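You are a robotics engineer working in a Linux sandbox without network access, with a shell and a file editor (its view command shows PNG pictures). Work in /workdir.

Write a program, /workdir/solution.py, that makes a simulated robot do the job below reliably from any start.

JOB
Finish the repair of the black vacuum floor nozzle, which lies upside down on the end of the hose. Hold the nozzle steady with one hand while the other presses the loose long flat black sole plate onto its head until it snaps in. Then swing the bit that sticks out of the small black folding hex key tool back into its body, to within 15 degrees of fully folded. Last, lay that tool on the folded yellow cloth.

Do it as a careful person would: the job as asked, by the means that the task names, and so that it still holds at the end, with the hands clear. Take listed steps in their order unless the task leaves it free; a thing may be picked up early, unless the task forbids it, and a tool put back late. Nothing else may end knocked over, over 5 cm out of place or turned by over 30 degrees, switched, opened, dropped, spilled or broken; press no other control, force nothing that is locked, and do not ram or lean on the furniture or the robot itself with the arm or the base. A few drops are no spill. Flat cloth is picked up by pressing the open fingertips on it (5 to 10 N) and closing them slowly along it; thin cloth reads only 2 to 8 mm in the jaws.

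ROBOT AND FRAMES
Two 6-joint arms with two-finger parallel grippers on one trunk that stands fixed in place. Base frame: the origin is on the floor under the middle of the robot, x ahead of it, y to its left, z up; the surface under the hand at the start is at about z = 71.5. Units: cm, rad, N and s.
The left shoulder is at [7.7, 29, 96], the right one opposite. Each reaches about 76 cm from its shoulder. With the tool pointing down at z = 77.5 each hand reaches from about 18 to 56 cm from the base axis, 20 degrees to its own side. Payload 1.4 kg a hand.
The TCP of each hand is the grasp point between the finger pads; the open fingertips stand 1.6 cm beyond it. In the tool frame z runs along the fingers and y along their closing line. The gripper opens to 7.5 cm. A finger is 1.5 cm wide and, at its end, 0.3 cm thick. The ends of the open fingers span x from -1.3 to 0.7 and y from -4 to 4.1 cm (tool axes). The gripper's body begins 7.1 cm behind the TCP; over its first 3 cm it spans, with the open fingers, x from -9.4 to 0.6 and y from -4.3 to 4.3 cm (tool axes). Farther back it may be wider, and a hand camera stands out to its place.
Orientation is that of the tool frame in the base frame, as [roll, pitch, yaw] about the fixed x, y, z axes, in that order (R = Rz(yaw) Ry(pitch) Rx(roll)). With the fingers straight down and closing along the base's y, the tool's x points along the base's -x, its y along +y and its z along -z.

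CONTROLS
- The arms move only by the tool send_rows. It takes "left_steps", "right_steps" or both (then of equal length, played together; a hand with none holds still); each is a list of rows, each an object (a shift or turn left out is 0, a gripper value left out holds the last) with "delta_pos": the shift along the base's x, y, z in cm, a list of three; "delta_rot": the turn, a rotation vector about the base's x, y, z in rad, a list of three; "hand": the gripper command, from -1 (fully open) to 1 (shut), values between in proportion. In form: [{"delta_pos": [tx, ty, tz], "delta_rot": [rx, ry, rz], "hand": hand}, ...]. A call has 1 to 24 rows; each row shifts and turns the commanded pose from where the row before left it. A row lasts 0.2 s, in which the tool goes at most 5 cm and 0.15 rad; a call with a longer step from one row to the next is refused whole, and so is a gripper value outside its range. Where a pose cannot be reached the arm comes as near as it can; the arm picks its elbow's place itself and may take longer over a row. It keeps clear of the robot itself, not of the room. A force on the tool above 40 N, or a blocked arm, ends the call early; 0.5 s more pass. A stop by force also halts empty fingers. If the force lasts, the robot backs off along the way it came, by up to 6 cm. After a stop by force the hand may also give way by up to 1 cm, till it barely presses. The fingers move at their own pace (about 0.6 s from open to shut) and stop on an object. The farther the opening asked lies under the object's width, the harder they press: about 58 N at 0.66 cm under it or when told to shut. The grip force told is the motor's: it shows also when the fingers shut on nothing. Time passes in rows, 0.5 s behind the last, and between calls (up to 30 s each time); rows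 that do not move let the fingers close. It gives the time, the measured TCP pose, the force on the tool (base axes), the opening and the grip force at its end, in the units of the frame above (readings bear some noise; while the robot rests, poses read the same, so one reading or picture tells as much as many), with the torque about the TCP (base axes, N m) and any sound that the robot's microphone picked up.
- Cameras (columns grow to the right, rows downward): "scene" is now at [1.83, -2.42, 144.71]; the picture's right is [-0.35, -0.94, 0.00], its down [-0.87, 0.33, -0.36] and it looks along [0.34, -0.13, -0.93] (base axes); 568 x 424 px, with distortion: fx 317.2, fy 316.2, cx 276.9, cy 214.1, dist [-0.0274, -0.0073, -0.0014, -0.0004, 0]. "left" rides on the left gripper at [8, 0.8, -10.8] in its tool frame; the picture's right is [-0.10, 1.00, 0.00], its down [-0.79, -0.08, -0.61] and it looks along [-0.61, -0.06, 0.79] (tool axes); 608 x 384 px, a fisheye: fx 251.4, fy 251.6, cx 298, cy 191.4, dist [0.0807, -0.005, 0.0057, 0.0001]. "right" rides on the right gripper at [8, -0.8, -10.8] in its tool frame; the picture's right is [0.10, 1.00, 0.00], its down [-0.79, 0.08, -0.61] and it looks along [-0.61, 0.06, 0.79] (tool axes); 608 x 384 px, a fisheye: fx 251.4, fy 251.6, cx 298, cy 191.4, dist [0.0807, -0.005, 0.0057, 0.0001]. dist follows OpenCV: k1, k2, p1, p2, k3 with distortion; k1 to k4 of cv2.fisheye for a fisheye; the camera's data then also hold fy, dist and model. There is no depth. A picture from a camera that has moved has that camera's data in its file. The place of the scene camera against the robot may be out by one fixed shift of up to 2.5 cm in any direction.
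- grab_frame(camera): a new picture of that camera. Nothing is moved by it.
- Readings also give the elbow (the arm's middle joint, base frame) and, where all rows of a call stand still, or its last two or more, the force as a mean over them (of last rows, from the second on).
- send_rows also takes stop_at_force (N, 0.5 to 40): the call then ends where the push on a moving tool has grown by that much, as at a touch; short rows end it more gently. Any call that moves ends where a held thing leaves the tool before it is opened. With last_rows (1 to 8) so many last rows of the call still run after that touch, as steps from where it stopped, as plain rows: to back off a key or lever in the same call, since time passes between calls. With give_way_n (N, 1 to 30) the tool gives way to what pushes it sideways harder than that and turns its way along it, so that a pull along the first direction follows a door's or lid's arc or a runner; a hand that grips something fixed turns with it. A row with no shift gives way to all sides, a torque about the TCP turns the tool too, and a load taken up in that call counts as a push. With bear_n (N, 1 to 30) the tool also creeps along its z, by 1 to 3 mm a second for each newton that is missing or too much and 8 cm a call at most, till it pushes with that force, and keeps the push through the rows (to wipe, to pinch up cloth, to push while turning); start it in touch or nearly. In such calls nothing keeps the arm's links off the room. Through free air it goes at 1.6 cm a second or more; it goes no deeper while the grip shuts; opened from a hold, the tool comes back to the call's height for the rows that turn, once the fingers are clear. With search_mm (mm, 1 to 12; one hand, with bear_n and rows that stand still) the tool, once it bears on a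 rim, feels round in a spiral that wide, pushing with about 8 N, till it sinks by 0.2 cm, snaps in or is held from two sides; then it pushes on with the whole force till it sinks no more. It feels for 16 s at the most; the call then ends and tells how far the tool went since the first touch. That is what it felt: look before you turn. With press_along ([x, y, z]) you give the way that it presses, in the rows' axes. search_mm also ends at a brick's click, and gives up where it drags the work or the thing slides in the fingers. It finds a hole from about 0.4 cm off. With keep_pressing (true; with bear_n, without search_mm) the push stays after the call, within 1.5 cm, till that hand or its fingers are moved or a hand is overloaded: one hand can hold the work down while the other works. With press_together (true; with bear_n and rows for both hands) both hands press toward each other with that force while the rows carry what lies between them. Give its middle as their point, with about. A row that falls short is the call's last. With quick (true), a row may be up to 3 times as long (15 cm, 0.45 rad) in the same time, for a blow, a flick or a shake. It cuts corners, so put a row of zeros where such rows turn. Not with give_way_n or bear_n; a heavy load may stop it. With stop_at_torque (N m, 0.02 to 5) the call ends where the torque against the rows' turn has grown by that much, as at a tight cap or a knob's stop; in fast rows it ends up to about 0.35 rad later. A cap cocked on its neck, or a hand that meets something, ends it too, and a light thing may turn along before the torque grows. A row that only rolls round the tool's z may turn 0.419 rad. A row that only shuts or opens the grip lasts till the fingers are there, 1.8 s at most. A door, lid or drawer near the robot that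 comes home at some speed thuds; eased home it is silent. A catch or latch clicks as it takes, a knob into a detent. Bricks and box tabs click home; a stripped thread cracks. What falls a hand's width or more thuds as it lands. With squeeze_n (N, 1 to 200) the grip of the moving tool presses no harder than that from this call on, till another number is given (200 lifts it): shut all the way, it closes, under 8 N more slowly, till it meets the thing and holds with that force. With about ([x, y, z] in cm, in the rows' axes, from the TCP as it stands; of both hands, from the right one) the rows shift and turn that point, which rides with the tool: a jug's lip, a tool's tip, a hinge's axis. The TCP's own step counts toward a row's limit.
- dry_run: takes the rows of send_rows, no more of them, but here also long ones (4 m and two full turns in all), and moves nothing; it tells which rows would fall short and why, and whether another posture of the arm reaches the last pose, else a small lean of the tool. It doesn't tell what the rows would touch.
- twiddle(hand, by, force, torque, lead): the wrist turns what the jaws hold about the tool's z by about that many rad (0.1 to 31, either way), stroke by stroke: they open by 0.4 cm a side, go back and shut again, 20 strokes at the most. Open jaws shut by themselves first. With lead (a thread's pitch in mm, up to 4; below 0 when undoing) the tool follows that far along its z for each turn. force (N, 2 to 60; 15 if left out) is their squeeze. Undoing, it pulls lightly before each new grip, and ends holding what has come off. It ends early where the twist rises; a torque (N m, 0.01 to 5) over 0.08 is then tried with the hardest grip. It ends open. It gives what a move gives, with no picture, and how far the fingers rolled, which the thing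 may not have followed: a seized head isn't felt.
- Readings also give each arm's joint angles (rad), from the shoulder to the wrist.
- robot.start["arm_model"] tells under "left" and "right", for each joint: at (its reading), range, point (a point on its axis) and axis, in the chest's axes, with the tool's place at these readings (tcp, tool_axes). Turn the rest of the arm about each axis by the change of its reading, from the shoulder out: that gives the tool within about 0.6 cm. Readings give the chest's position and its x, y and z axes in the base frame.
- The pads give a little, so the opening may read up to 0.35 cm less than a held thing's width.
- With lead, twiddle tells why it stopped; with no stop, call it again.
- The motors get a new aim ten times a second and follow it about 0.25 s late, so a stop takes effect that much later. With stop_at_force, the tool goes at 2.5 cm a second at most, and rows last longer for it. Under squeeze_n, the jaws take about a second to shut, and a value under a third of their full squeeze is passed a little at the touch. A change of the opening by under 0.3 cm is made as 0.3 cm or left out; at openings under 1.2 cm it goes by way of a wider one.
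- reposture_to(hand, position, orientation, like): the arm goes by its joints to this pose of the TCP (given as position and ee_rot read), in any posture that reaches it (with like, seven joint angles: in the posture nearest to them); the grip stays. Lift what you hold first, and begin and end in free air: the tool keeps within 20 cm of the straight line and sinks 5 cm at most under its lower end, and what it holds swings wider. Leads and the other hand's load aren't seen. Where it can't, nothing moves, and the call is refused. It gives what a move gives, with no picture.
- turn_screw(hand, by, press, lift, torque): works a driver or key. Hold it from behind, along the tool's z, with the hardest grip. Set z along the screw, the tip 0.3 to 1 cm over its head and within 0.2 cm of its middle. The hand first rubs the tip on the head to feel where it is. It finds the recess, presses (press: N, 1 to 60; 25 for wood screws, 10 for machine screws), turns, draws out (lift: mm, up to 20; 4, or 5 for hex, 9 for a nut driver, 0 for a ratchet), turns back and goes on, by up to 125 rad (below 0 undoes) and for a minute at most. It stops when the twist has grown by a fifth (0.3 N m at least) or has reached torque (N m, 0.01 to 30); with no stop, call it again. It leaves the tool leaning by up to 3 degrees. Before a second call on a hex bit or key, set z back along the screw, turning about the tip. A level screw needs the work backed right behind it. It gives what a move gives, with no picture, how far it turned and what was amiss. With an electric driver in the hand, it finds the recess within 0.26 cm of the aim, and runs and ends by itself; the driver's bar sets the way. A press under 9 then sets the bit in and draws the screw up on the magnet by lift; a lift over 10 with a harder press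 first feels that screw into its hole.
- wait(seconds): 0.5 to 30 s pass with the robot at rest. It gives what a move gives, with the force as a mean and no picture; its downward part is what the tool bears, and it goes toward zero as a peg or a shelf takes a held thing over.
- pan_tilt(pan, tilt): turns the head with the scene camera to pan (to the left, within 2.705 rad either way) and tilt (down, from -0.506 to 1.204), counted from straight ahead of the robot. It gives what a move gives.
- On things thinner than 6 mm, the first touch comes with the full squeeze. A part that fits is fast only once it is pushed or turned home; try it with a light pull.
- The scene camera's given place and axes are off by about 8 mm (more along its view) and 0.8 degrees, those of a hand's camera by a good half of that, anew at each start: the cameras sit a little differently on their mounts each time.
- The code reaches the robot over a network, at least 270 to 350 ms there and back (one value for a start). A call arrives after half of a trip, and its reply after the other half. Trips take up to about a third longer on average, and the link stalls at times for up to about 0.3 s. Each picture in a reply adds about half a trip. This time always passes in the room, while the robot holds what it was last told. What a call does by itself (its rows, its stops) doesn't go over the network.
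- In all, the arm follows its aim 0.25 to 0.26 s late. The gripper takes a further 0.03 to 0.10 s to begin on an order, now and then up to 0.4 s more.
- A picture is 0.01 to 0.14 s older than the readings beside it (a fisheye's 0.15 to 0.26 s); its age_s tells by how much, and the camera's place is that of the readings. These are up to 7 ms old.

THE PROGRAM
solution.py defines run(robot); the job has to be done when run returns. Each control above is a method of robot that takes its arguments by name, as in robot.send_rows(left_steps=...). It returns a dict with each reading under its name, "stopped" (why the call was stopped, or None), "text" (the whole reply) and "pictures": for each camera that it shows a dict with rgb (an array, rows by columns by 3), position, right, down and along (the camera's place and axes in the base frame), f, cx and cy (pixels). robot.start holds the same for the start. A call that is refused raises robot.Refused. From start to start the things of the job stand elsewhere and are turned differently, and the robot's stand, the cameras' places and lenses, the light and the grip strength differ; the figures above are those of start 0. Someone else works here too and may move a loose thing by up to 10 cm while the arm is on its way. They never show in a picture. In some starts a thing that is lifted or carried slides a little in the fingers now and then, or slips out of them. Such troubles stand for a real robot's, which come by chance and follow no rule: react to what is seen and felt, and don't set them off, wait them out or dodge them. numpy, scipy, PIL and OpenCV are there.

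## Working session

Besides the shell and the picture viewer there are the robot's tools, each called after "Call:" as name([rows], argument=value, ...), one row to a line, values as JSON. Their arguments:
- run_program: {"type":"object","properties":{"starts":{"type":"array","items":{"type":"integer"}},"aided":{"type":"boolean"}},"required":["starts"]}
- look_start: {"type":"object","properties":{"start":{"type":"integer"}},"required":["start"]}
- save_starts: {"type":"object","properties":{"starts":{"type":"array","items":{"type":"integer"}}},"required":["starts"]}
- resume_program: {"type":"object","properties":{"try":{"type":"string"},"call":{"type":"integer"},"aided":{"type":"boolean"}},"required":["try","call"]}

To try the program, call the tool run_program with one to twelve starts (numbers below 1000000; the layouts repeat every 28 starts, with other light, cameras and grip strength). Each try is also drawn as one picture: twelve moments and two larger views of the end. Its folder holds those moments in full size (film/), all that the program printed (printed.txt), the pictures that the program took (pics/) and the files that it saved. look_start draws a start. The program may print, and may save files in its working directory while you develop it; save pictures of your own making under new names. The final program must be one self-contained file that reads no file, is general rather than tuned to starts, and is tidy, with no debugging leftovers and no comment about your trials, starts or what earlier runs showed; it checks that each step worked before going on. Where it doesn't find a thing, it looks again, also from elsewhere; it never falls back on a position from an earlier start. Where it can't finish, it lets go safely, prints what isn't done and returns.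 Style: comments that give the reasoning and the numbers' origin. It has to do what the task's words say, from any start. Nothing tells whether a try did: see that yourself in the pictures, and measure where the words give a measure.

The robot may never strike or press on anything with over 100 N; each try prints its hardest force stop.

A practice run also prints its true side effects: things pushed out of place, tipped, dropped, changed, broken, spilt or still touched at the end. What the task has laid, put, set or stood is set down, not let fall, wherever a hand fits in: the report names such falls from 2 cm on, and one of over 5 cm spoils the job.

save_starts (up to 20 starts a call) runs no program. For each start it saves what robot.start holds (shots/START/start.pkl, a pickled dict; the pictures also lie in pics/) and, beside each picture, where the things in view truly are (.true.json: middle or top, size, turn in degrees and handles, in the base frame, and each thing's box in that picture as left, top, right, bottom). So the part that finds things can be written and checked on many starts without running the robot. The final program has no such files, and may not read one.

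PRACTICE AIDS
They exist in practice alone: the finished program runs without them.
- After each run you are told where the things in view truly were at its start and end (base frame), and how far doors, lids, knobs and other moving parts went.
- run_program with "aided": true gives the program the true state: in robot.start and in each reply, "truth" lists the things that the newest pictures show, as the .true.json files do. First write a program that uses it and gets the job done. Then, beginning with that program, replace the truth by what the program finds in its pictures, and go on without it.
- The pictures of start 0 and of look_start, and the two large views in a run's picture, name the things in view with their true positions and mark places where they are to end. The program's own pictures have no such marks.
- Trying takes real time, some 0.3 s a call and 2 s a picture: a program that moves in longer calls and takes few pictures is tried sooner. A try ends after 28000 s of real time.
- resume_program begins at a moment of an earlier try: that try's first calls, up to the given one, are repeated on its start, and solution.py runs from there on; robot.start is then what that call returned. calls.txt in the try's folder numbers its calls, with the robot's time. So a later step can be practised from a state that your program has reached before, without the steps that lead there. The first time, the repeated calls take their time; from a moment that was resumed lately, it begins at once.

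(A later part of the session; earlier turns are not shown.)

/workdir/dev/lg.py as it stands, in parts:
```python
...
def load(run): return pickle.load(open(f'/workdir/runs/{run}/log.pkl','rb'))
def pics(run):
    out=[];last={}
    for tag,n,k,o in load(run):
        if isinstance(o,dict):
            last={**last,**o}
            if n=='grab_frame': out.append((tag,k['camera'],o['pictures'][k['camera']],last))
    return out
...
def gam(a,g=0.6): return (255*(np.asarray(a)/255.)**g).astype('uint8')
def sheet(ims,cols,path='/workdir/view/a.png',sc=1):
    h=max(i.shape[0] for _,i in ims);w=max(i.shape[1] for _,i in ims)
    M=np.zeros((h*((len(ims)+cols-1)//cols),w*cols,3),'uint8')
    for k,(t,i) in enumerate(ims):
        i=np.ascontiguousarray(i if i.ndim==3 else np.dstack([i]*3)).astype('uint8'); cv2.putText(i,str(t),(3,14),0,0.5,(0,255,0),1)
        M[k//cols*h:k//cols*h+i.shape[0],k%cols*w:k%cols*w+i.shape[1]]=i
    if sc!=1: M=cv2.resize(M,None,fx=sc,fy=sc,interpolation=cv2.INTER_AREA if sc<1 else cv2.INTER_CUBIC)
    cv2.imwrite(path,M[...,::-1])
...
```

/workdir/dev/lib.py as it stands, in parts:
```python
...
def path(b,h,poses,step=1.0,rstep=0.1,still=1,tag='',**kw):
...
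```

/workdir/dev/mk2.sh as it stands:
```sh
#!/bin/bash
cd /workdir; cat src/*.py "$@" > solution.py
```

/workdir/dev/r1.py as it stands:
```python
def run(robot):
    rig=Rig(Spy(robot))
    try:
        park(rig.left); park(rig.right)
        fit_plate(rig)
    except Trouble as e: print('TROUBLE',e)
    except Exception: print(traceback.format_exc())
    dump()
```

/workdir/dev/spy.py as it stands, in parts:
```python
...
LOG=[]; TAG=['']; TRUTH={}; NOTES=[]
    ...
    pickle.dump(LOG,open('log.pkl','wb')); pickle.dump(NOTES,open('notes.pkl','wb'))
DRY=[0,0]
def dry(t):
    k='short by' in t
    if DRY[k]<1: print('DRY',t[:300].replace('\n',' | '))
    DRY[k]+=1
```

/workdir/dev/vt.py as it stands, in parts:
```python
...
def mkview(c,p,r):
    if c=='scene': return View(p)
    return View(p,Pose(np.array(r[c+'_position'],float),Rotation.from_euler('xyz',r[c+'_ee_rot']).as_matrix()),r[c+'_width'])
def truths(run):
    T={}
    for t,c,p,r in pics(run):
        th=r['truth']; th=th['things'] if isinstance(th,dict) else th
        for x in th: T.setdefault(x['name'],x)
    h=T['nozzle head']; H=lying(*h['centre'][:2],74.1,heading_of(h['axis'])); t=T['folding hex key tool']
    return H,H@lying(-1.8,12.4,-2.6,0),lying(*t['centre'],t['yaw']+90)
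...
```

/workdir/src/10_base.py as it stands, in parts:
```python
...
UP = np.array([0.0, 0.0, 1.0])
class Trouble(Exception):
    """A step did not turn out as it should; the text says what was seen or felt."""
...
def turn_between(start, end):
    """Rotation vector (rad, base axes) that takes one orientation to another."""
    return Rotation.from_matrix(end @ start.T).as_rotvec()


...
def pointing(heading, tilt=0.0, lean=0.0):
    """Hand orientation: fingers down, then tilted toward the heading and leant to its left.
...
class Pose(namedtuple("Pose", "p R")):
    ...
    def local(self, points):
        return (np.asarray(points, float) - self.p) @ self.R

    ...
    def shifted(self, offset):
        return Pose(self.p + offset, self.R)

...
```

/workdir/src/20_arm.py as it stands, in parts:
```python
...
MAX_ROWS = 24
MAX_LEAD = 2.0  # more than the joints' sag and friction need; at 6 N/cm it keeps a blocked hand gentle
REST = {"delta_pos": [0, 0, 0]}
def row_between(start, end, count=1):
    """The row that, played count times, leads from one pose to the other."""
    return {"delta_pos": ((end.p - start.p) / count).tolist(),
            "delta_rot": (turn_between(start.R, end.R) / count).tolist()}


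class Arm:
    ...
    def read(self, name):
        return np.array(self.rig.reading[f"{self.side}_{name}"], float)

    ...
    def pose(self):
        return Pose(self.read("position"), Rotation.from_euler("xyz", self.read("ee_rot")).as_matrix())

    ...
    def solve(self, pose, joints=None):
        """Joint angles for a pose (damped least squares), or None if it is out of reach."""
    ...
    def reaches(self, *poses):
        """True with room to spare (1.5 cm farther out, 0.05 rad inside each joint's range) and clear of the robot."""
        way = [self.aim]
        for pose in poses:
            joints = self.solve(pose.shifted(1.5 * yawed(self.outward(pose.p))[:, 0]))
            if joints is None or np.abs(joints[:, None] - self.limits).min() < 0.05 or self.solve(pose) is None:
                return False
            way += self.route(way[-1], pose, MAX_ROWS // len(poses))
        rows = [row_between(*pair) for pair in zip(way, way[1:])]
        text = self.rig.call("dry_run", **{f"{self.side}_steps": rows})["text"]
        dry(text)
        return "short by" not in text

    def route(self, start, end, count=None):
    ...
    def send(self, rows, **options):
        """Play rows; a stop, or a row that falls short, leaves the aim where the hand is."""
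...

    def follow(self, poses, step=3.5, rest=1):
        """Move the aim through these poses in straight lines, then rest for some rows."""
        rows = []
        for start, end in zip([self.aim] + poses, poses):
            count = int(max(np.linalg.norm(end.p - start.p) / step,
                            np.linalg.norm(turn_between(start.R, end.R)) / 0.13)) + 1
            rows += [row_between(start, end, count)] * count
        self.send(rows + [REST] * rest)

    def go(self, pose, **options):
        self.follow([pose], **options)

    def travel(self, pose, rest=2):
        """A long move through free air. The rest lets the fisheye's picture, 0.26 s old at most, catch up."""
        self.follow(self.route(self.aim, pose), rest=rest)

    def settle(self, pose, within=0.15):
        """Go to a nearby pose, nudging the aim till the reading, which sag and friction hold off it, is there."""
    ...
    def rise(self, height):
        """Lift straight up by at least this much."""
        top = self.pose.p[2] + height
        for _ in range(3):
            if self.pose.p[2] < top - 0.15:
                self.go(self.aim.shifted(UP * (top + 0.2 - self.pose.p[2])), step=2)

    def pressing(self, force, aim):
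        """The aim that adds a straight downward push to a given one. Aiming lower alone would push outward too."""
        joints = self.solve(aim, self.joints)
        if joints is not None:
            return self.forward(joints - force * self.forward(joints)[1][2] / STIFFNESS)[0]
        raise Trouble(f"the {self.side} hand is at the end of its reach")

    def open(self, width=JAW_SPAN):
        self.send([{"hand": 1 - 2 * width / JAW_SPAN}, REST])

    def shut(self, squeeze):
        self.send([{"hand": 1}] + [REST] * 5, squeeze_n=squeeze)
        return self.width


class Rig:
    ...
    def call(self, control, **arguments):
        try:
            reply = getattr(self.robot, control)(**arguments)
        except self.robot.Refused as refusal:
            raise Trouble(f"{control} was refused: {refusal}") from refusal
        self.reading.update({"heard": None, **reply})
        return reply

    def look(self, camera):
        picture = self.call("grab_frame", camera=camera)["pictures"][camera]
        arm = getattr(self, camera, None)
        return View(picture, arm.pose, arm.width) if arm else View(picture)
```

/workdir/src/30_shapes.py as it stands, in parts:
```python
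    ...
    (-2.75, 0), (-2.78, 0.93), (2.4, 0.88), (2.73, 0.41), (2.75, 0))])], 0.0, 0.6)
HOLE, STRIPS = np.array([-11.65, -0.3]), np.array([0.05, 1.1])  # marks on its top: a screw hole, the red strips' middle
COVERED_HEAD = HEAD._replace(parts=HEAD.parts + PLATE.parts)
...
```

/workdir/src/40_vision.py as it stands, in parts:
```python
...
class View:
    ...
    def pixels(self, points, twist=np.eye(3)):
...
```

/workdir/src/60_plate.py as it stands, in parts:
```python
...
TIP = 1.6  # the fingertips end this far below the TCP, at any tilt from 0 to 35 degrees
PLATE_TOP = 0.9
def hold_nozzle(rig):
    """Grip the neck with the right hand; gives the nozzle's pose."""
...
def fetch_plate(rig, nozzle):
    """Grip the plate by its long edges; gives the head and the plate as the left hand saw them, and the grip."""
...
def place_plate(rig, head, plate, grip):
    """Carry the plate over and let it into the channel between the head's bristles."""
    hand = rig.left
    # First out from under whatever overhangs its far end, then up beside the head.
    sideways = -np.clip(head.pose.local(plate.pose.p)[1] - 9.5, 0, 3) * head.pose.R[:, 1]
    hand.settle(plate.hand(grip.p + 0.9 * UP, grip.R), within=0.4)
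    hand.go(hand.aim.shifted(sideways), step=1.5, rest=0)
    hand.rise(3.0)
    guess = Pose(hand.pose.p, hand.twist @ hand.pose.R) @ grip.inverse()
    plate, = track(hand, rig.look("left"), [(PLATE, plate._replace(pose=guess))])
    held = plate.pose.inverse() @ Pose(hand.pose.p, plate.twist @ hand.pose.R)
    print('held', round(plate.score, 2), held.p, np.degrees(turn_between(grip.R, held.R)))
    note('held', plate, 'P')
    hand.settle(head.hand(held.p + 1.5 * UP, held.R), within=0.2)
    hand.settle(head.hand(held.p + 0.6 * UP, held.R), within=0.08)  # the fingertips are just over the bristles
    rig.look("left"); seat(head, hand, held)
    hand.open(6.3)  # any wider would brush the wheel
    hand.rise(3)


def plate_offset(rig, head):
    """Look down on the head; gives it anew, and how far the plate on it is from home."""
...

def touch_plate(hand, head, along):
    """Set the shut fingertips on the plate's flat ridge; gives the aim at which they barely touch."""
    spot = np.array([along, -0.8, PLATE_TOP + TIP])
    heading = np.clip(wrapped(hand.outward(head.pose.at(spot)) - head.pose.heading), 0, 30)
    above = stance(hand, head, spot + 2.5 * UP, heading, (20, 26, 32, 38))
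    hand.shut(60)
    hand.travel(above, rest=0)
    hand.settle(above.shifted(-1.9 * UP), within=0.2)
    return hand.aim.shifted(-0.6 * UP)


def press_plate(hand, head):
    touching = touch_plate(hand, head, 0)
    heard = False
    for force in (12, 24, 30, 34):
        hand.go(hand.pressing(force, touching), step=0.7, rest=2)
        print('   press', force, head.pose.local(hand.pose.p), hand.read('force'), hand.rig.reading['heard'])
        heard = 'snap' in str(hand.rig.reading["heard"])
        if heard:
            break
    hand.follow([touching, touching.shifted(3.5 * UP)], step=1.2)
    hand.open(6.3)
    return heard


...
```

```bash
cd /workdir; python3 - <<'E'
p='/workdir/src/20_arm.py'; s=open(p).read()
s=s.replace('''        text = self.rig.call("dry_run", **{f"{self.side}_steps": rows})["text"]
        dry(text)
        return "short by" not in text
''','''        return bool(self.rig.call("dry_run", **{f"{self.side}_steps": rows}).get("every row is in reach"))
''')
s=s.replace("    def follow(self, poses, step=3.5, rest=1):","    def follow(self, poses, step=3.5, rest=1, **options):").replace("self.send(rows + [REST] * rest)","self.send(rows + [REST] * rest, **options)")
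s=s.replace('''    def open(self, width''','''    def retake_aim(self):
        """After bear_n has crept by an untold way, name the pose outright. The hand must be in free air."""
        self.aim = self.pose.shifted(0.5 * UP)
        self.rig.call("reposture_to", hand=self.side, position=self.aim.p.tolist(),
                      orientation=self.read("ee_rot").tolist(), like=self.read("joint angles").tolist())

    def open(self, width''')
s=s.replace("at 6 N/cm it keeps","at 2 to 6 N/cm it keeps")
open(p,'w').write(s)
p='/workdir/src/30_shapes.py'; s=open(p).read()
s=s.replace("np.array([-11.65, -0.3]), np.array([0.05, 1.1])","np.array([-11.7, -0.12]), np.array([-0.05, 1.25])")
open(p,'w').write(s)
p='/workdir/src/60_plate.py'; s=open(p).read()
s=s.replace("held.p + 1.5 * UP","held.p + (0, 0.1, 1.5)").replace("held.p + 0.6 * UP","held.p + (-0.05, 0.1, 0.6)")
a=s.index("def press_plate")
s=s[:a]+'''def slide(hand, shift):
    """Move a touching hand by this much, as read. The joints' friction takes up the first nudges."""
    start, length = hand.pose.p, np.linalg.norm(shift)
    way = shift / length
    for _ in range(8):
        left = length - (hand.pose.p - start) @ way
        print('      slide left %.2f' % left, hand.read('force'))
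        if left < 0.04:
            return
        hand.go(hand.aim.shifted(way * (left + 0.15)), step=1)


def nudge_plate(hand, head, along, shift):
    """Drag the plate with a light fingertip, by a shift in the head's frame."""
    touching = touch_plate(hand, head, along)
    hand.go(hand.pressing(6, touching), step=1.2)
    before = hand.aim.p
    slide(hand, head.pose.R @ shift)
    touching = touching.shifted(head.pose.R @ shift)
    hand.follow([touching, touching.shifted(4 * UP)], step=1.5)
    hand.open(6.3)


def press_plate(hand, head):
    """Press on the plate's middle; gives whether it was heard to snap."""
    touching = touch_plate(hand, head, 0)
    hand.go(hand.pressing(22, touching), step=1.2, rest=2)
    print('   press', head.pose.local(hand.pose.p), hand.read('force'), hand.rig.reading['heard'])
    snapped = hand.rig.heard("snap")
    if not snapped:
        hand.follow([], rest=12, bear_n=30, press_along=[0, 0, -1])
        print('   bear', head.pose.local(hand.pose.p), hand.read('force'), hand.rig.reading['heard'])
        snapped = hand.rig.heard("snap")
    hand.go(touching, step=2, rest=0)
    hand.rise(3)
    hand.retake_aim()
    print('   retake', hand.aim.p - hand.pose.p)
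    hand.open(6.3)
    return snapped


def fit_plate(rig):
    nozzle = hold_nozzle(rig)
    head, plate, grip = fetch_plate(rig, nozzle)
    place_plate(rig, head, plate, grip)
    hand = rig.left
    for _ in range(6):
        head, (along, near_end, middle) = plate_offset(rig, head)
        if abs(along) > 0.12:
            nudge_plate(hand, head, 0, np.array([-along, -middle, 0]))
        elif press_plate(hand, head):
            break
    head, offset = plate_offset(rig, head)

'''
open(p,'w').write(s)
p='/workdir/src/20_arm.py'; s=open(p).read()
s=s.replace('''    def look(self, camera):''','''    def heard(self, sound):
        return sound in str(self.reading.get("heard"))

    def look(self, camera):''')
open(p,'w').write(s)
E
python3 - <<'E'
import sys; sys.path.insert(0,'/workdir/dev')
from lg import *
print([o['every row is in reach'] for t,n,k,o in load('026_start2') if n=='dry_run'])
E
dev/mk2.sh dev/spy.py dev/r1.py; python3 -c "import solution"
```

```text
['', '', '', '', '']
```

```bash
cd /workdir; python3 - <<'E'
p='/workdir/src/20_arm.py'; s=open(p).read()
s=s.replace('''return bool(self.rig.call("dry_run", **{f"{self.side}_steps": rows}).get("every row is in reach"))''','''return "every row is in reach" in self.rig.call("dry_run", **{f"{self.side}_steps": rows})["text"]''')
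open(p,'w').write(s)
p='/workdir/dev/spy.py'; s=open(p).read()
s=s[:s.index("DRY=[0,0]")]
s+='''
import builtins
OUT=[]
def print(*a,**k): OUT.append(' '.join(str(x) for x in a))
def dump():
    pickle.dump(LOG,open('log.pkl','wb')); pickle.dump(NOTES,open('notes.pkl','wb')); open('out.txt','w').write('\\n'.join(OUT)+'\\n')
    builtins.print(OUT[-1] if OUT else '')
'''
open(p,'w').write(s)
E
dev/mk2.sh dev/spy.py dev/r1.py; python3 -c "import solution"
```

```text
(no output)
```

Call:
run_program(starts=[2,21], aided=true)

```text
start 2: the program ran to its end; ended at 130 s after 87 calls; force stops 0; side effects: floor nozzle is still touched; picture: runs/027_start2/film.png
truly, at the start (base frame, cm): vacuum floor nozzle middle [48.8, -1.5, 73.5], turned 105.0 degrees; nozzle head middle [57.2, 2.9, 72.8], turned to 0.0 degrees (shut -14.0, open 14.0); folding hex key tool middle [61.7, -16.6, 72.6], turned -175.0 degrees; folded cleaning cloth middle [43.1, -27.6, 72.5], turned -135.0 degrees; vacuum hose handle middle [34.3, -13.0, 73.4], turned 105.0 degrees; steel parts dish middle [47.7, -44.2, 72.3], turned -131.0 degrees; far nozzle wheel middle [54.9, -4.0, 74.4], turned to 0.0 degrees (shut 0.0, open 360.0); near nozzle wheel middle [49.9, 3.4, 74.4], turned to 0.0 degrees (shut 0.0, open 360.0)
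truly, at the end (base frame, cm): vacuum floor nozzle middle [48.7, -1.3, 73.5], turned 106.0 degrees; nozzle head middle [57.1, 3.2, 72.8], turned to 0.0 degrees (shut -14.0, open 14.0); fold-out cross-head bit middle [61.9, -21.8, 72.5], turned to 178.0 degrees (shut 0.0, open 180.0); folding hex key tool middle [61.7, -16.6, 72.6], turned -175.0 degrees; folded cleaning cloth middle [43.1, -27.6, 72.5], turned -135.0 degrees; near nozzle wheel middle [49.8, 3.5, 74.4], turned to 0.0 degrees (shut 0.0, open 360.0); far nozzle wheel middle [54.9, -3.8, 74.4], turned to 0.0 degrees (shut 0.0, open 360.0); nozzle sole plate middle [57.2, 3.2, 74.5], turned -134.0 degrees; plastic chip middle [33.0, -4.8, 71.6], turned -165.0 degrees; vacuum hose handle middle [34.3, -12.9, 73.4], turned 105.0 degrees; six millimetre hex key middle [60.9, -14.5, 72.7], turned to 0.0 degrees (shut 0.0, open 180.0); five millimetre hex key middle [61.8, -14.5, 72.7], turned to 0.0 degrees (shut 0.0, open 180.0); hand vacuum dust cup middle [78.6, 7.3, 76.8], turned -140.0 degrees; clear-handled screwdriver middle [79.9, 13.6, 72.0], turned -144.0 degrees; grit crumb middle [61.3, -30.5, 71.7], turned 153.0 degrees; grit crumb middle [59.4, -31.9, 71.8], turned 16.0 degrees
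truly, parts that move: nozzle head turns from -14 (shut) to 14 (open) degrees: 0 at the start, 0 to 0.1 on the way, 0 at the end; far nozzle wheel turns from 0 (shut) to 360 (open) degrees: 0 at the start, 0 to 0 on the way, 0 at the end; near nozzle wheel turns from 0 (shut) to 360 (open) degrees: 0 at the start, 0 to 0 on the way, 0 at the end; hand vacuum switch turns from -11 (shut) to 11 (open) degrees: -11 at the start, -11 to -11 on the way, -11 at the end; fold-out cross-head bit turns from 0 (shut) to 180 (open) degrees: 178 at the start, 178 to 178 on the way, 178 at the end; six millimetre hex key turns from 0 (shut) to 180 (open) degrees: 0 at the start, 0 to 0 on the way, 0 at the end; five millimetre hex key turns from 0 (shut) to 180 (open) degrees: 0 at the start, 0 to 0 on the way, 0 at the end; four millimetre hex key turns from 0 (shut) to 180 (open) degrees: 0 at the start, 0 to 0 on the way, 0 at the end
   offset [-0.05 -0.08 -0.  ]

start 21: the program ran to its end; ended at 106 s after 71 calls; force stops 0; side effects: floor nozzle is still touched; sole plate is still touched; picture: runs/027_start21/film.png
truly, at the start (base frame, cm): vacuum floor nozzle middle [45.2, -5.0, 73.5], turned 105.0 degrees; nozzle head middle [53.7, -0.6, 72.8], turned to 0.0 degrees (shut -14.0, open 14.0); fold-out cross-head bit middle [57.7, -25.9, 72.5], turned to 178.0 degrees (shut 0.0, open 180.0); folding hex key tool middle [52.7, -24.1, 72.6], turned -108.0 degrees; folded cleaning cloth middle [39.6, -31.1, 72.5], turned -135.0 degrees; near nozzle wheel middle [46.4, -0.2, 74.4], turned to 0.0 degrees (shut 0.0, open 360.0); vacuum hose handle middle [30.8, -16.5, 73.4], turned 105.0 degrees; far nozzle wheel middle [51.4, -7.5, 74.4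], turned to 0.0 degrees (shut 0.0, open 360.0); plastic chip middle [15.2, -29.7, 71.6], turned -165.0 degrees; nozzle sole plate middle [63.0, 7.8, 72.0], turned -135.0 degrees; six millimetre hex key middle [50.5, -24.1, 72.7], turned to 0.0 degrees (shut 0.0, open 180.0); five millimetre hex key middle [50.8, -23.2, 72.7], turned to 0.0 degrees (shut 0.0, open 180.0); steel parts dish middle [44.2, -47.7, 72.3], turned -131.0 degrees; hand vacuum dust cup middle [75.1, 3.8, 76.8], turned -140.0 degrees
truly, at the end (base frame, cm): vacuum floor nozzle middle [45.1, -4.6, 73.5], turned 105.0 degrees; nozzle head middle [53.5, -0.1, 72.8], turned to 0.1 degrees (shut -14.0, open 14.0); folding hex key tool middle [52.7, -24.1, 72.6], turned -108.0 degrees; folded cleaning cloth middle [39.6, -31.1, 72.5], turned -135.0 degrees; nozzle sole plate middle [53.5, -0.1, 74.6], turned -135.0 degrees; near nozzle wheel middle [46.2, 0.3, 74.4], turned to 0.0 degrees (shut 0.0, open 360.0); far nozzle wheel middle [51.3, -7.1, 74.4], turned to 0.0 degrees (shut 0.0, open 360.0); plastic chip middle [29.4, -8.3, 71.6], turned -165.0 degrees; vacuum hose handle middle [30.8, -16.2, 73.4], turned 106.0 degrees; four millimetre hex key middle [51.0, -22.6, 72.7], turned to 0.0 degrees (shut 0.0, open 180.0); five millimetre hex key middle [50.8, -23.2, 72.7], turned to 0.0 degrees (shut 0.0, open 180.0); six millimetre hex key middle [50.5, -24.1, 72.7], turned to 0.0 degrees (shut 0.0, open 180.0); hand vacuum dust cup middle [75.1, 3.8, 76.8], turned -140.0 degrees; clear-handled screwdriver middle [76.3, 10.1, 72.0], turned -144.0 degrees; dust cup release button middle [78.7, -4.5, 82.6], slid to -0.0 (shut 0.0, open 0.3); hand vacuum switch middle [80.5, -2.8, 86.4], turned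 to -11.0 degrees (shut -11.0, open 11.0)
truly, parts that move: nozzle head turns from -14 (shut) to 14 (open) degrees: 0 at the start, 0 to 0.1 on the way, 0.1 at the end; fold-out cross-head bit turns from 0 (shut) to 180 (open) degrees: 178 at the start, 178 to 178 on the way, 178 at the end; near nozzle wheel turns from 0 (shut) to 360 (open) degrees: 0 at the start, 0 to 0 on the way, 0 at the end; far nozzle wheel turns from 0 (shut) to 360 (open) degrees: 0 at the start, 0 to 0 on the way, 0 at the end; six millimetre hex key turns from 0 (shut) to 180 (open) degrees: 0 at the start, 0 to 0 on the way, 0 at the end; five millimetre hex key turns from 0 (shut) to 180 (open) degrees: 0 at the start, 0 to 0 on the way, 0 at the end; hand vacuum switch turns from -11 (shut) to 11 (open) degrees: -11 at the start, -11 to -11 on the way, -11 at the end; four millimetre hex key turns from 0 (shut) to 180 (open) degrees: 0 at the start, 0 to 0 on the way, 0 at the end
TROUBLE left hand out of reach, approached as far as the arm can: row 9 (row 9: the arm would meet the other arm; short by 0.7 cm and 0.017 rad)
```

```bash
cd /workdir; for d in runs/027*; do echo $d; tail -n +9 $d/out.txt; done
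```

```text
runs/027_start2
held 0.73 [-6.37 -0.32  1.52] [-0.2  -0.62  1.68]
36 held P 0.73 [64.89 10.09 75.79] -55.3 tw [ 0.6 -1.9  0.3] err [-0.42  0.26 -0.01] 1.7
   est plate in head [0.16 0.1  0.64] [ 0.11 -0.35 -0.18]
46    TRUE plate in head [0.34 0.13 0.9 ] 0.2
52 top H 0.73 [57.21  3.56 74.67] -53.5 tw [ 0.2 -1.9  0.1] err [-0.37  0.27  0.57] 1.7
52 top TRUE plate in head [ 0.34  0.13 -0.2 ] 0.2
   marks [0.2 1.3] 0.89 [-11.35  -0.2 ] 0.93
   offset [ 0.35 -0.08  0.05]
      slide left 0.35 [ 4.7 -3.2  5.4]
      slide left 0.30 [ 9.9 -7.   4. ]
      slide left 0.26 [10.7 -6.7  4.2]
      slide left 0.20 [ 5.  -3.4  4.6]
      slide left 0.18 [ 6.5 -4.8  4. ]
      slide left 0.05 [ 5.7 -3.8  3.1]
      slide left -0.23 [ 6.7 -3.2  3.7]
72 top H 0.72 [57.33  3.87 74.75] -53.1 tw [ 0.5 -1.8  0.1] err [-0.42  0.57  0.65] 2.1
72 top TRUE plate in head [ 0.03 -0.14 -0.2 ] 0.2
   marks [-0.1   1.05] 0.9 [-11.75  -0.4 ] 0.93
   offset [-0.05 -0.28 -0.2 ]
   press [-1.16 -1.41  1.38] [-2.9  1.3 21.4] snap
   retake [ 0.04 -0.12  0.17]
87 top H 0.75 [57.33  3.84 74.76] -53.0 tw [ 0.4 -1.9  0.1] err [-0.39  0.56  0.66] 2.2
87 top TRUE plate in head [ 0.06  0.08 -0.1 ] 0.2
   marks [-0.05  1.25] 0.88 [-11.75  -0.2 ] 0.94
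   offset [-0.05 -0.08 -0.  ]
runs/027_start21
held 0.76 [-6.39  0.45  1.72] [-0.2   0.01 -0.79]
35 held P 0.76 [59.52  5.23 75.46] -58.5 tw [-4.2  3.9 -0.2] err [ 0.4  -1.11  0.76] -3.5
   est plate in head [0.04 0.13 0.49] [ 0.08 -0.08 -0.07]
45    TRUE plate in head [0.  0.  0.4] -0.0
51 top H 0.92 [52.35 -1.8  74.6 ] -58.7 tw [-3.9  3.2 -0.1] err [ 0.68 -1.85  0.5 ] -2.7
51 top TRUE plate in head [-0.03  0.14  0.  ] 1.0
   marks [-0.15  1.25] 0.88 [-11.85  -0.3 ] 0.84
   offset [-0.15 -0.18 -0.  ]
      slide left 0.15 [ 0.7 -1.4  5.3]
      slide left 0.12 [-8.4  7.   6.6]
      slide left 0.10 [-4.9  4.6  6.9]
      slide left 0.02 [-5.7  4.8  6.7]
65 top H 0.90 [52.56 -1.58 74.54] -58.3 tw [-3.5  3.2 -0.1] err [ 0.68 -1.61  0.44] -3.1
65 top TRUE plate in head [0.06 0.08 0.  ] 0.2
   marks [-0.15  1.3 ] 0.89 [-11.75  -0.2 ] 0.85
   offset [-0.05 -0.08  0.05]
TROUBLE left hand out of reach, approached as far as the arm can: row 9 (row 9: the arm would meet the other arm; short by 0.7 cm and 0.017 rad)
```

```bash
cd /workdir; python3 - <<'E'
p='/workdir/src/60_plate.py'; s=open(p).read()
a=s.index("def touch_plate"); b=s.index("def slide")
s=s[:a]+'''def touch_plate(hand, head, along):
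    """Set the shut fingertips on the plate's flat ridge; gives the aim at which they barely touch.

    Upright fingers spare the soft wrist. The deep aim of a hard press must keep clear of the other arm too.
    """
    poses = (head.hand((along, -0.8, PLATE_TOP + TIP), pointing(heading, tilt))
             for tilt in (10, 18, 26, 32, 38) for heading in (0, 15, 30, -15))
    pose = next((pose for pose in poses if hand.solve(pose) is not None and hand.reaches(
        pose.shifted(3 * UP), pose, hand.pressing(26, pose).shifted(-2 * UP))), None)
    if pose is None:
        raise Trouble("the sole plate cannot be reached on the head")
    print('   touch at', np.degrees(turn_between(head.twist.T @ head.pose.R @ pointing(0), pose.R)))
    hand.shut(60)
    hand.travel(pose.shifted(2.5 * UP), rest=0)
    hand.settle(pose.shifted(0.6 * UP), within=0.2)
    return hand.aim.shifted(-0.6 * UP)


'''+s[b:]
s=s.replace("touching = touch_plate(hand, head, 0)","touching = touch_plate(hand, head, -3)")
s=s.replace("nudge_plate(hand, head, 0, ","nudge_plate(hand, head, -3, ").replace("abs(along) > 0.12","abs(along) > 0.22")
s=s.replace("        print('      slide left %.2f' % left, hand.read('force'))\n","")
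open(p,'w').write(s)
p='/workdir/src/30_shapes.py'; s=open(p).read()
s=s.replace("np.array([-11.7, -0.12]), np.array([-0.05, 1.25])","np.array([-11.75, -0.17]), np.array([-0.1, 1.25])")
open(p,'w').write(s)
E
dev/mk2.sh dev/spy.py dev/r1.py; python3 -c "import solution"
```

```text
(no output)
```

Call:
run_program(starts=[21,12,22], aided=true)

```text
start 21: the program ran to its end; ended at 93 s after 63 calls; force stops 0; side effects: floor nozzle is still touched; sole plate is still touched; picture: runs/028_start21/film.png
truly, at the start (base frame, cm): vacuum floor nozzle middle [45.2, -5.0, 73.5], turned 105.0 degrees; nozzle head middle [53.7, -0.6, 72.8], turned to 0.0 degrees (shut -14.0, open 14.0); fold-out cross-head bit middle [57.7, -25.9, 72.5], turned to 178.0 degrees (shut 0.0, open 180.0); folding hex key tool middle [52.7, -24.1, 72.6], turned -108.0 degrees; folded cleaning cloth middle [39.6, -31.1, 72.5], turned -135.0 degrees; near nozzle wheel middle [46.4, -0.2, 74.4], turned to 0.0 degrees (shut 0.0, open 360.0); vacuum hose handle middle [30.8, -16.5, 73.4], turned 105.0 degrees; far nozzle wheel middle [51.4, -7.5, 74.4], turned to 0.0 degrees (shut 0.0, open 360.0); plastic chip middle [15.2, -29.7, 71.6], turned -165.0 degrees; nozzle sole plate middle [63.0, 7.8, 72.0], turned -135.0 degrees; six millimetre hex key middle [50.5, -24.1, 72.7], turned to 0.0 degrees (shut 0.0, open 180.0); five millimetre hex key middle [50.8, -23.2, 72.7], turned to 0.0 degrees (shut 0.0, open 180.0); steel parts dish middle [44.2, -47.7, 72.3], turned -131.0 degrees; hand vacuum dust cup middle [75.1, 3.8, 76.8], turned -140.0 degrees
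truly, at the end (base frame, cm): vacuum floor nozzle middle [45.1, -4.5, 73.5], turned 106.0 degrees; nozzle head middle [53.5, 0.0, 72.8], turned to 0.2 degrees (shut -14.0, open 14.0); folding hex key tool middle [52.7, -24.1, 72.6], turned -108.0 degrees; folded cleaning cloth middle [39.6, -31.1, 72.5], turned -135.0 degrees; near nozzle wheel middle [46.2, 0.4, 74.4], turned to 0.1 degrees (shut 0.0, open 360.0); nozzle sole plate middle [53.4, -0.1, 74.9], turned -135.0 degrees; far nozzle wheel middle [51.2, -7.0, 74.4], turned to 0.1 degrees (shut 0.0, open 360.0); plastic chip middle [29.4, -8.3, 71.6], turned -165.0 degrees; vacuum hose handle middle [30.8, -16.2, 73.4], turned 106.0 degrees; four millimetre hex key middle [51.0, -22.6, 72.7], turned to 0.0 degrees (shut 0.0, open 180.0); five millimetre hex key middle [50.8, -23.2, 72.7], turned to 0.0 degrees (shut 0.0, open 180.0); six millimetre hex key middle [50.5, -24.1, 72.7], turned to 0.0 degrees (shut 0.0, open 180.0); hand vacuum dust cup middle [75.1, 3.8, 76.8], turned -140.0 degrees; clear-handled screwdriver middle [76.3, 10.1, 72.0], turned -144.0 degrees; dust cup release button middle [78.7, -4.5, 82.6], slid to -0.0 (shut 0.0, open 0.3); grit crumb middle [57.8, -34.0, 71.7], turned 153.0 degrees
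truly, parts that move: nozzle head turns from -14 (shut) to 14 (open) degrees: 0 at the start, 0 to 0.2 on the way, 0.2 at the end; fold-out cross-head bit turns from 0 (shut) to 180 (open) degrees: 178 at the start, 178 to 178 on the way, 178 at the end; near nozzle wheel turns from 0 (shut) to 360 (open) degrees: 0 at the start, 0 to 0.1 on the way, 0.1 at the end; far nozzle wheel turns from 0 (shut) to 360 (open) degrees: 0 at the start, 0 to 0.1 on the way, 0.1 at the end; six millimetre hex key turns from 0 (shut) to 180 (open) degrees: 0 at the start, 0 to 0 on the way, 0 at the end; five millimetre hex key turns from 0 (shut) to 180 (open) degrees: 0 at the start, 0 to 0 on the way, 0 at the end; hand vacuum switch turns from -11 (shut) to 11 (open) degrees: -11 at the start, -11 to -11 on the way, -11 at the end; four millimetre hex key turns from 0 (shut) to 180 (open) degrees: 0 at the start, 0 to 0 on the way, 0 at the end
TROUBLE left hand out of reach, approached as far as the arm can: row 10 (row 10: the arm would meet the other arm; short by 0.4 cm and 0.017 rad)

start 12: the program ran to its end; ended at 102 s after 69 calls; force stops 0; side effects: floor nozzle is still touched; picture: runs/028_start12/film.png
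truly, at the start (base frame, cm): vacuum floor nozzle middle [48.8, -1.5, 73.5], turned 105.0 degrees; nozzle head middle [57.2, 2.9, 72.8], turned to 0.0 degrees (shut -14.0, open 14.0); folding hex key tool middle [59.4, -23.6, 72.6], turned 164.0 degrees; folded cleaning cloth middle [43.1, -27.6, 72.5], turned -135.0 degrees; vacuum hose handle middle [34.3, -13.0, 73.4], turned 105.0 degrees; steel parts dish middle [47.7, -44.2, 72.3], turned -131.0 degrees; six millimetre hex key middle [59.4, -21.5, 72.7], turned to 0.0 degrees (shut 0.0, open 180.0); five millimetre hex key middle [60.3, -21.7, 72.7], turned to 0.0 degrees (shut 0.0, open 180.0); far nozzle wheel middle [54.9, -4.0, 74.4], turned to 0.0 degrees (shut 0.0, open 360.0)
truly, at the end (base frame, cm): vacuum floor nozzle middle [48.8, -1.3, 73.5], turned 105.0 degrees; nozzle head middle [57.2, 3.1, 72.8], turned to -0.0 degrees (shut -14.0, open 14.0); fold-out cross-head bit middle [57.7, -28.6, 72.5], turned to 178.0 degrees (shut 0.0, open 180.0); folding hex key tool middle [59.4, -23.6, 72.6], turned 164.0 degrees; folded cleaning cloth middle [43.1, -27.6, 72.5], turned -135.0 degrees; near nozzle wheel middle [49.9, 3.5, 74.4], turned to 0.0 degrees (shut 0.0, open 360.0); nozzle sole plate middle [57.3, 3.2, 74.5], turned -135.0 degrees; far nozzle wheel middle [54.9, -3.8, 74.4], turned to 0.0 degrees (shut 0.0, open 360.0); plastic chip middle [33.0, -4.8, 71.6], turned -165.0 degrees; vacuum hose handle middle [34.4, -12.8, 73.4], turned 105.0 degrees; hand vacuum dust cup middle [78.6, 7.3, 76.8], turned -140.0 degrees; clear-handled screwdriver middle [79.9, 13.6, 72.0], turned -144.0 degrees; grit crumb middle [59.4, -31.9, 71.8], turned 16.0 degrees; dust cup release button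 middle [82.2, -1.0, 82.6], slid to -0.0 (shut 0.0, open 0.3); grit crumb middle [58.1, -33.6, 71.7], turned -117.0 degrees; grit crumb middle [62.7, -32.3, 71.8], turned -118.0 degrees
truly, parts that move: nozzle head turns from -14 (shut) to 14 (open) degrees: 0 at the start, 0 to 0.1 on the way, -0 at the end; six millimetre hex key turns from 0 (shut) to 180 (open) degrees: 0 at the start, 0 to 0 on the way, 0 at the end; five millimetre hex key turns from 0 (shut) to 180 (open) degrees: 0 at the start, 0 to 0 on the way, 0 at the end; far nozzle wheel turns from 0 (shut) to 360 (open) degrees: 0 at the start, 0 to 0 on the way, 0 at the end; near nozzle wheel turns from 0 (shut) to 360 (open) degrees: 0 at the start, 0 to 0 on the way, 0 at the end; hand vacuum switch turns from -11 (shut) to 11 (open) degrees: -11 at the start, -11 to -11 on the way, -11 at the end; fold-out cross-head bit turns from 0 (shut) to 180 (open) degrees: 178 at the start, 178 to 178 on the way, 178 at the end; four millimetre hex key turns from 0 (shut) to 180 (open) degrees: 0 at the start, 0 to 0 on the way, 0 at the end
   offset [-0.05  0.02  0.05]

start 22: the program ran to its end; ended at 99 s after 68 calls; force stops 0; side effects: floor nozzle is still touched; picture: runs/028_start22/film.png
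truly, at the start (base frame, cm): vacuum floor nozzle middle [41.7, -1.5, 73.5], turned 105.0 degrees; nozzle head middle [50.2, 2.9, 72.8], turned to 0.0 degrees (shut -14.0, open 14.0); folding hex key tool middle [50.6, -18.9, 72.6], turned -26.0 degrees; folded cleaning cloth middle [36.1, -27.6, 72.5], turned -135.0 degrees; near nozzle wheel middle [42.9, 3.4, 74.4], turned to 0.0 degrees (shut 0.0, open 360.0); far nozzle wheel middle [47.9, -4.0, 74.4], turned to 0.0 degrees (shut 0.0, open 360.0); vacuum hose handle middle [27.3, -13.0, 73.4], turned 105.0 degrees; nozzle sole plate middle [59.5, 11.4, 72.0], turned -135.0 degrees; six millimetre hex key middle [50.3, -21.1, 72.7], turned to 0.0 degrees (shut 0.0, open 180.0); steel parts dish middle [40.7, -44.2, 72.3], turned -131.0 degrees; hand vacuum dust cup middle [71.6, 7.3, 76.8], turned -140.0 degrees
truly, at the end (base frame, cm): vacuum floor nozzle middle [41.7, -1.3, 73.5], turned 105.0 degrees; nozzle head middle [50.2, 3.1, 72.8], turned to -0.0 degrees (shut -14.0, open 14.0); fold-out cross-head bit middle [53.1, -14.3, 72.5], turned to 178.0 degrees (shut 0.0, open 180.0); folding hex key tool middle [50.6, -18.9, 72.6], turned -26.0 degrees; folded cleaning cloth middle [36.1, -27.6, 72.5], turned -135.0 degrees; near nozzle wheel middle [42.9, 3.5, 74.4], turned to 0.0 degrees (shut 0.0, open 360.0); far nozzle wheel middle [47.8, -3.9, 74.4], turned to 0.0 degrees (shut 0.0, open 360.0); nozzle sole plate middle [50.2, 3.1, 74.5], turned -135.0 degrees; plastic chip middle [25.9, -4.8, 71.6], turned -165.0 degrees; vacuum hose handle middle [27.3, -12.8, 73.4], turned 105.0 degrees; six millimetre hex key middle [50.3, -21.1, 72.7], turned to 0.0 degrees (shut 0.0, open 180.0); hand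 vacuum dust cup middle [71.6, 7.3, 76.8], turned -140.0 degrees; clear-handled screwdriver middle [72.8, 13.6, 72.0], turned -144.0 degrees; grit crumb middle [54.2, -30.5, 71.7], turned 153.0 degrees; grit crumb middle [52.3, -31.9, 71.8], turned 16.0 degrees; dust cup release button middle [75.1, -1.0, 82.6], slid to -0.0 (shut 0.0, open 0.3)
truly, parts that move: nozzle head turns from -14 (shut) to 14 (open) degrees: 0 at the start, 0 to 0.1 on the way, -0 at the end; near nozzle wheel turns from 0 (shut) to 360 (open) degrees: 0 at the start, 0 to 0 on the way, 0 at the end; far nozzle wheel turns from 0 (shut) to 360 (open) degrees: 0 at the start, 0 to 0 on the way, 0 at the end; six millimetre hex key turns from 0 (shut) to 180 (open) degrees: 0 at the start, 0 to 0 on the way, 0 at the end; fold-out cross-head bit turns from 0 (shut) to 180 (open) degrees: 178 at the start, 178 to 178 on the way, 178 at the end; two millimetre hex key turns from 0 (shut) to 180 (open) degrees: 0 at the start, 0 to 0 on the way, 0 at the end; three millimetre hex key turns from 0 (shut) to 180 (open) degrees: 0 at the start, 0 to 0 on the way, 0 at the end; four millimetre hex key turns from 0 (shut) to 180 (open) degrees: 0 at the start, 0 to 0 on the way, 0 at the end
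   offset [ 0.   -0.13 -0.  ]
```

```bash
cd /workdir; for d in runs/028*; do echo $d; tail -n +9 $d/out.txt; done
```

```text
runs/028_start12
held 0.72 [-5.74  0.18  2.2 ] [-0.22  0.1  -0.25]
37 held P 0.72 [62.36  9.71 74.05] -55.6 tw [-1.3  0.9  0.1] err [ 0.97 -0.35 -0.15] -0.6
   est plate in head [-0.04  0.09  0.61] [ 0.13 -0.16  0.08]
43    TRUE plate in head [0.14 0.03 0.6 ] -0.0
49 top H 0.74 [57.32  1.91 73.7 ] -56.3 tw [-1.4  0.1  0.1] err [ 1.05 -0.57 -0.4 ] -0.3
49 top TRUE plate in head [-0.08  0.06  0.  ] -0.0
   marks [0.1 1.3] 0.85 [-11.8  -0.1] 0.9
   offset [-0.05  0.07  0.05]
   touch at [-21.66 -14.37  -0.65]
   press [-3.46 -1.03  2.33] [-3.   2.4 26.4] snap
   retake [ 0.07 -0.14  0.38]
69 top H 0.72 [57.53  2.22 73.69] -55.9 tw [-1.3  0.1  0.1] err [ 0.91 -0.22 -0.41] 0.1
69 top TRUE plate in head [-0.03  0.14 -0.1 ] -0.0
   marks [0.  1.3] 0.85 [-11.8   -0.15] 0.91
   offset [-0.05  0.02  0.05]
runs/028_start21
held 0.72 [-6.24  0.47  1.45] [ 0.1  -0.65 -1.35]
40 held P 0.72 [59.9  5.1 77.4] -59.0 tw [-3.9  3.2 -1.4] err [ 0.13 -1.2   1.  ] -4.0
   est plate in head [-0.1   0.06  0.55] [-0.2   0.2  -0.01]
49    TRUE plate in head [ 0.05 -0.28  0.6 ] -0.8
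55 top H 0.94 [52.13 -1.68 74.62] -59.7 tw [-3.8  3.3 -1.2] err [ 0.6  -2.08  0.52] -4.5
55 top TRUE plate in head [ 0.05 -0.28  0.2 ] -0.8
   marks [0.1  0.95] 0.88 [-11.6   -0.35] 0.87
   offset [ 0.15 -0.18 -0.3 ]
   touch at [-8.5  -5.23 -0.66]
TROUBLE left hand out of reach, approached as far as the arm can: row 10 (row 10: the arm would meet the other arm; short by 0.4 cm and 0.017 rad)
runs/028_start22
held 0.72 [-6.38  0.5   1.87] [-0.34  0.3  -2.02]
39 held P 0.72 [56.17  9.02 74.52] -57.0 tw [-0.3 -1.1 -1.4] err [ 0.1  -0.85 -0.18] -3.0
   est plate in head [-0.03  0.13  0.54] [-0.05  0.08 -0.07]
47    TRUE plate in head [-0.03 -0.22  0.7 ] -0.0
53 top H 0.92 [49.43  2.61 74.47] -59.1 tw [-0.4 -2.8 -1.1] err [-0.03 -0.92  0.37] -3.1
53 top TRUE plate in head [0. 0. 0.] -0.0
   marks [0.   1.25] 0.86 [-11.7  -0.3] 0.9
   offset [ 0.05 -0.13 -0.  ]
   touch at [-8.48 -5.29 -0.07]
   press [-3.65 -1.37  1.38] [-1.4  3.  20.2] snap
   retake [ 0.03 -0.08  0.37]
68 top H 0.88 [49.54  2.8  74.52] -58.9 tw [-0.6 -2.8 -1.1] err [-0.11 -0.71  0.42] -2.9
68 top TRUE plate in head [ 0.   0.  -0.1] -0.0
   marks [-0.2   1.25] 0.87 [-11.75  -0.3 ] 0.88
   offset [ 0.   -0.13 -0.  ]
```

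```bash
cd /workdir; python3 - <<'E'
p='/workdir/src/20_arm.py'; s=open(p).read()
s=s.replace('''        rows = [row_between(*pair) for pair in zip(way, way[1:])]
        return''','''        return self.may_follow(way[1:])

    def may_follow(self, poses):
        rows = [row_between(*pair) for pair in zip([self.aim] + poses, poses)]
        return''')
open(p,'w').write(s)
p='/workdir/src/60_plate.py'; s=open(p).read()
s=s.replace("(along, -0.8, PLATE_TOP + TIP)","(along, 0.7, PLATE_TOP + TIP)").replace("hand.pressing(26, pose).shifted(-2 * UP)","hand.pressing(22, pose)")
s=s.replace("touch_plate(hand, head, -3)","touch_plate(hand, head, -4.5)")
s=s.replace('''    hand.go(hand.pressing(22, touching), step=1.2, rest=2)
''','''    force = next((force for force in (22, 18, 14) if hand.may_follow([hand.pressing(force + 2, touching)])), 10)
    print('   force', force)
    hand.go(hand.pressing(force, touching), step=1.2, rest=2)
''')
a=s.index("    for _ in range(6):")
s=s[:a]+'''    for _ in range(6):
        head, (along, near_end, middle) = plate_offset(rig, head)
        if abs(near_end - middle) > 0.3:
            nudge_plate(hand, head, -9, np.array([0, -near_end, 0]))
        elif max(abs(along), abs(middle)) > 0.22:
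            nudge_plate(hand, head, -4.5, np.array([-along, -1.3 * middle, 0]))
        elif press_plate(hand, head):
            break
    head, offset = plate_offset(rig, head)

'''
open(p,'w').write(s)
E
dev/mk2.sh dev/spy.py dev/r1.py; python3 -c "import solution"
cat > /tmp/s2.py <<'E'
exec(open('/workdir/dev/vt.py').read())
ims=[]
for run in ['020_start0','021_start2','021_start11','021_start21']:
    H,P,X=truths(run)
    for t,c,p,r in pics(run):
        if t in('tool9','tool5'):
            v=mkview(c,p,r); a=v.pixels(X.p).astype(int); x0=int(np.clip(a[0]-110,0,388)); y0=int(np.clip(a[1]-75,0,234))
            ims.append((run+t,cv2.resize(gam(p['rgb'],0.7)[y0:y0+150,x0:x0+220],None,fx=2,fy=2,interpolation=cv2.INTER_CUBIC)))
sheet(ims,4)
E
python3 /tmp/s2.py
```

```text
(no output)
```

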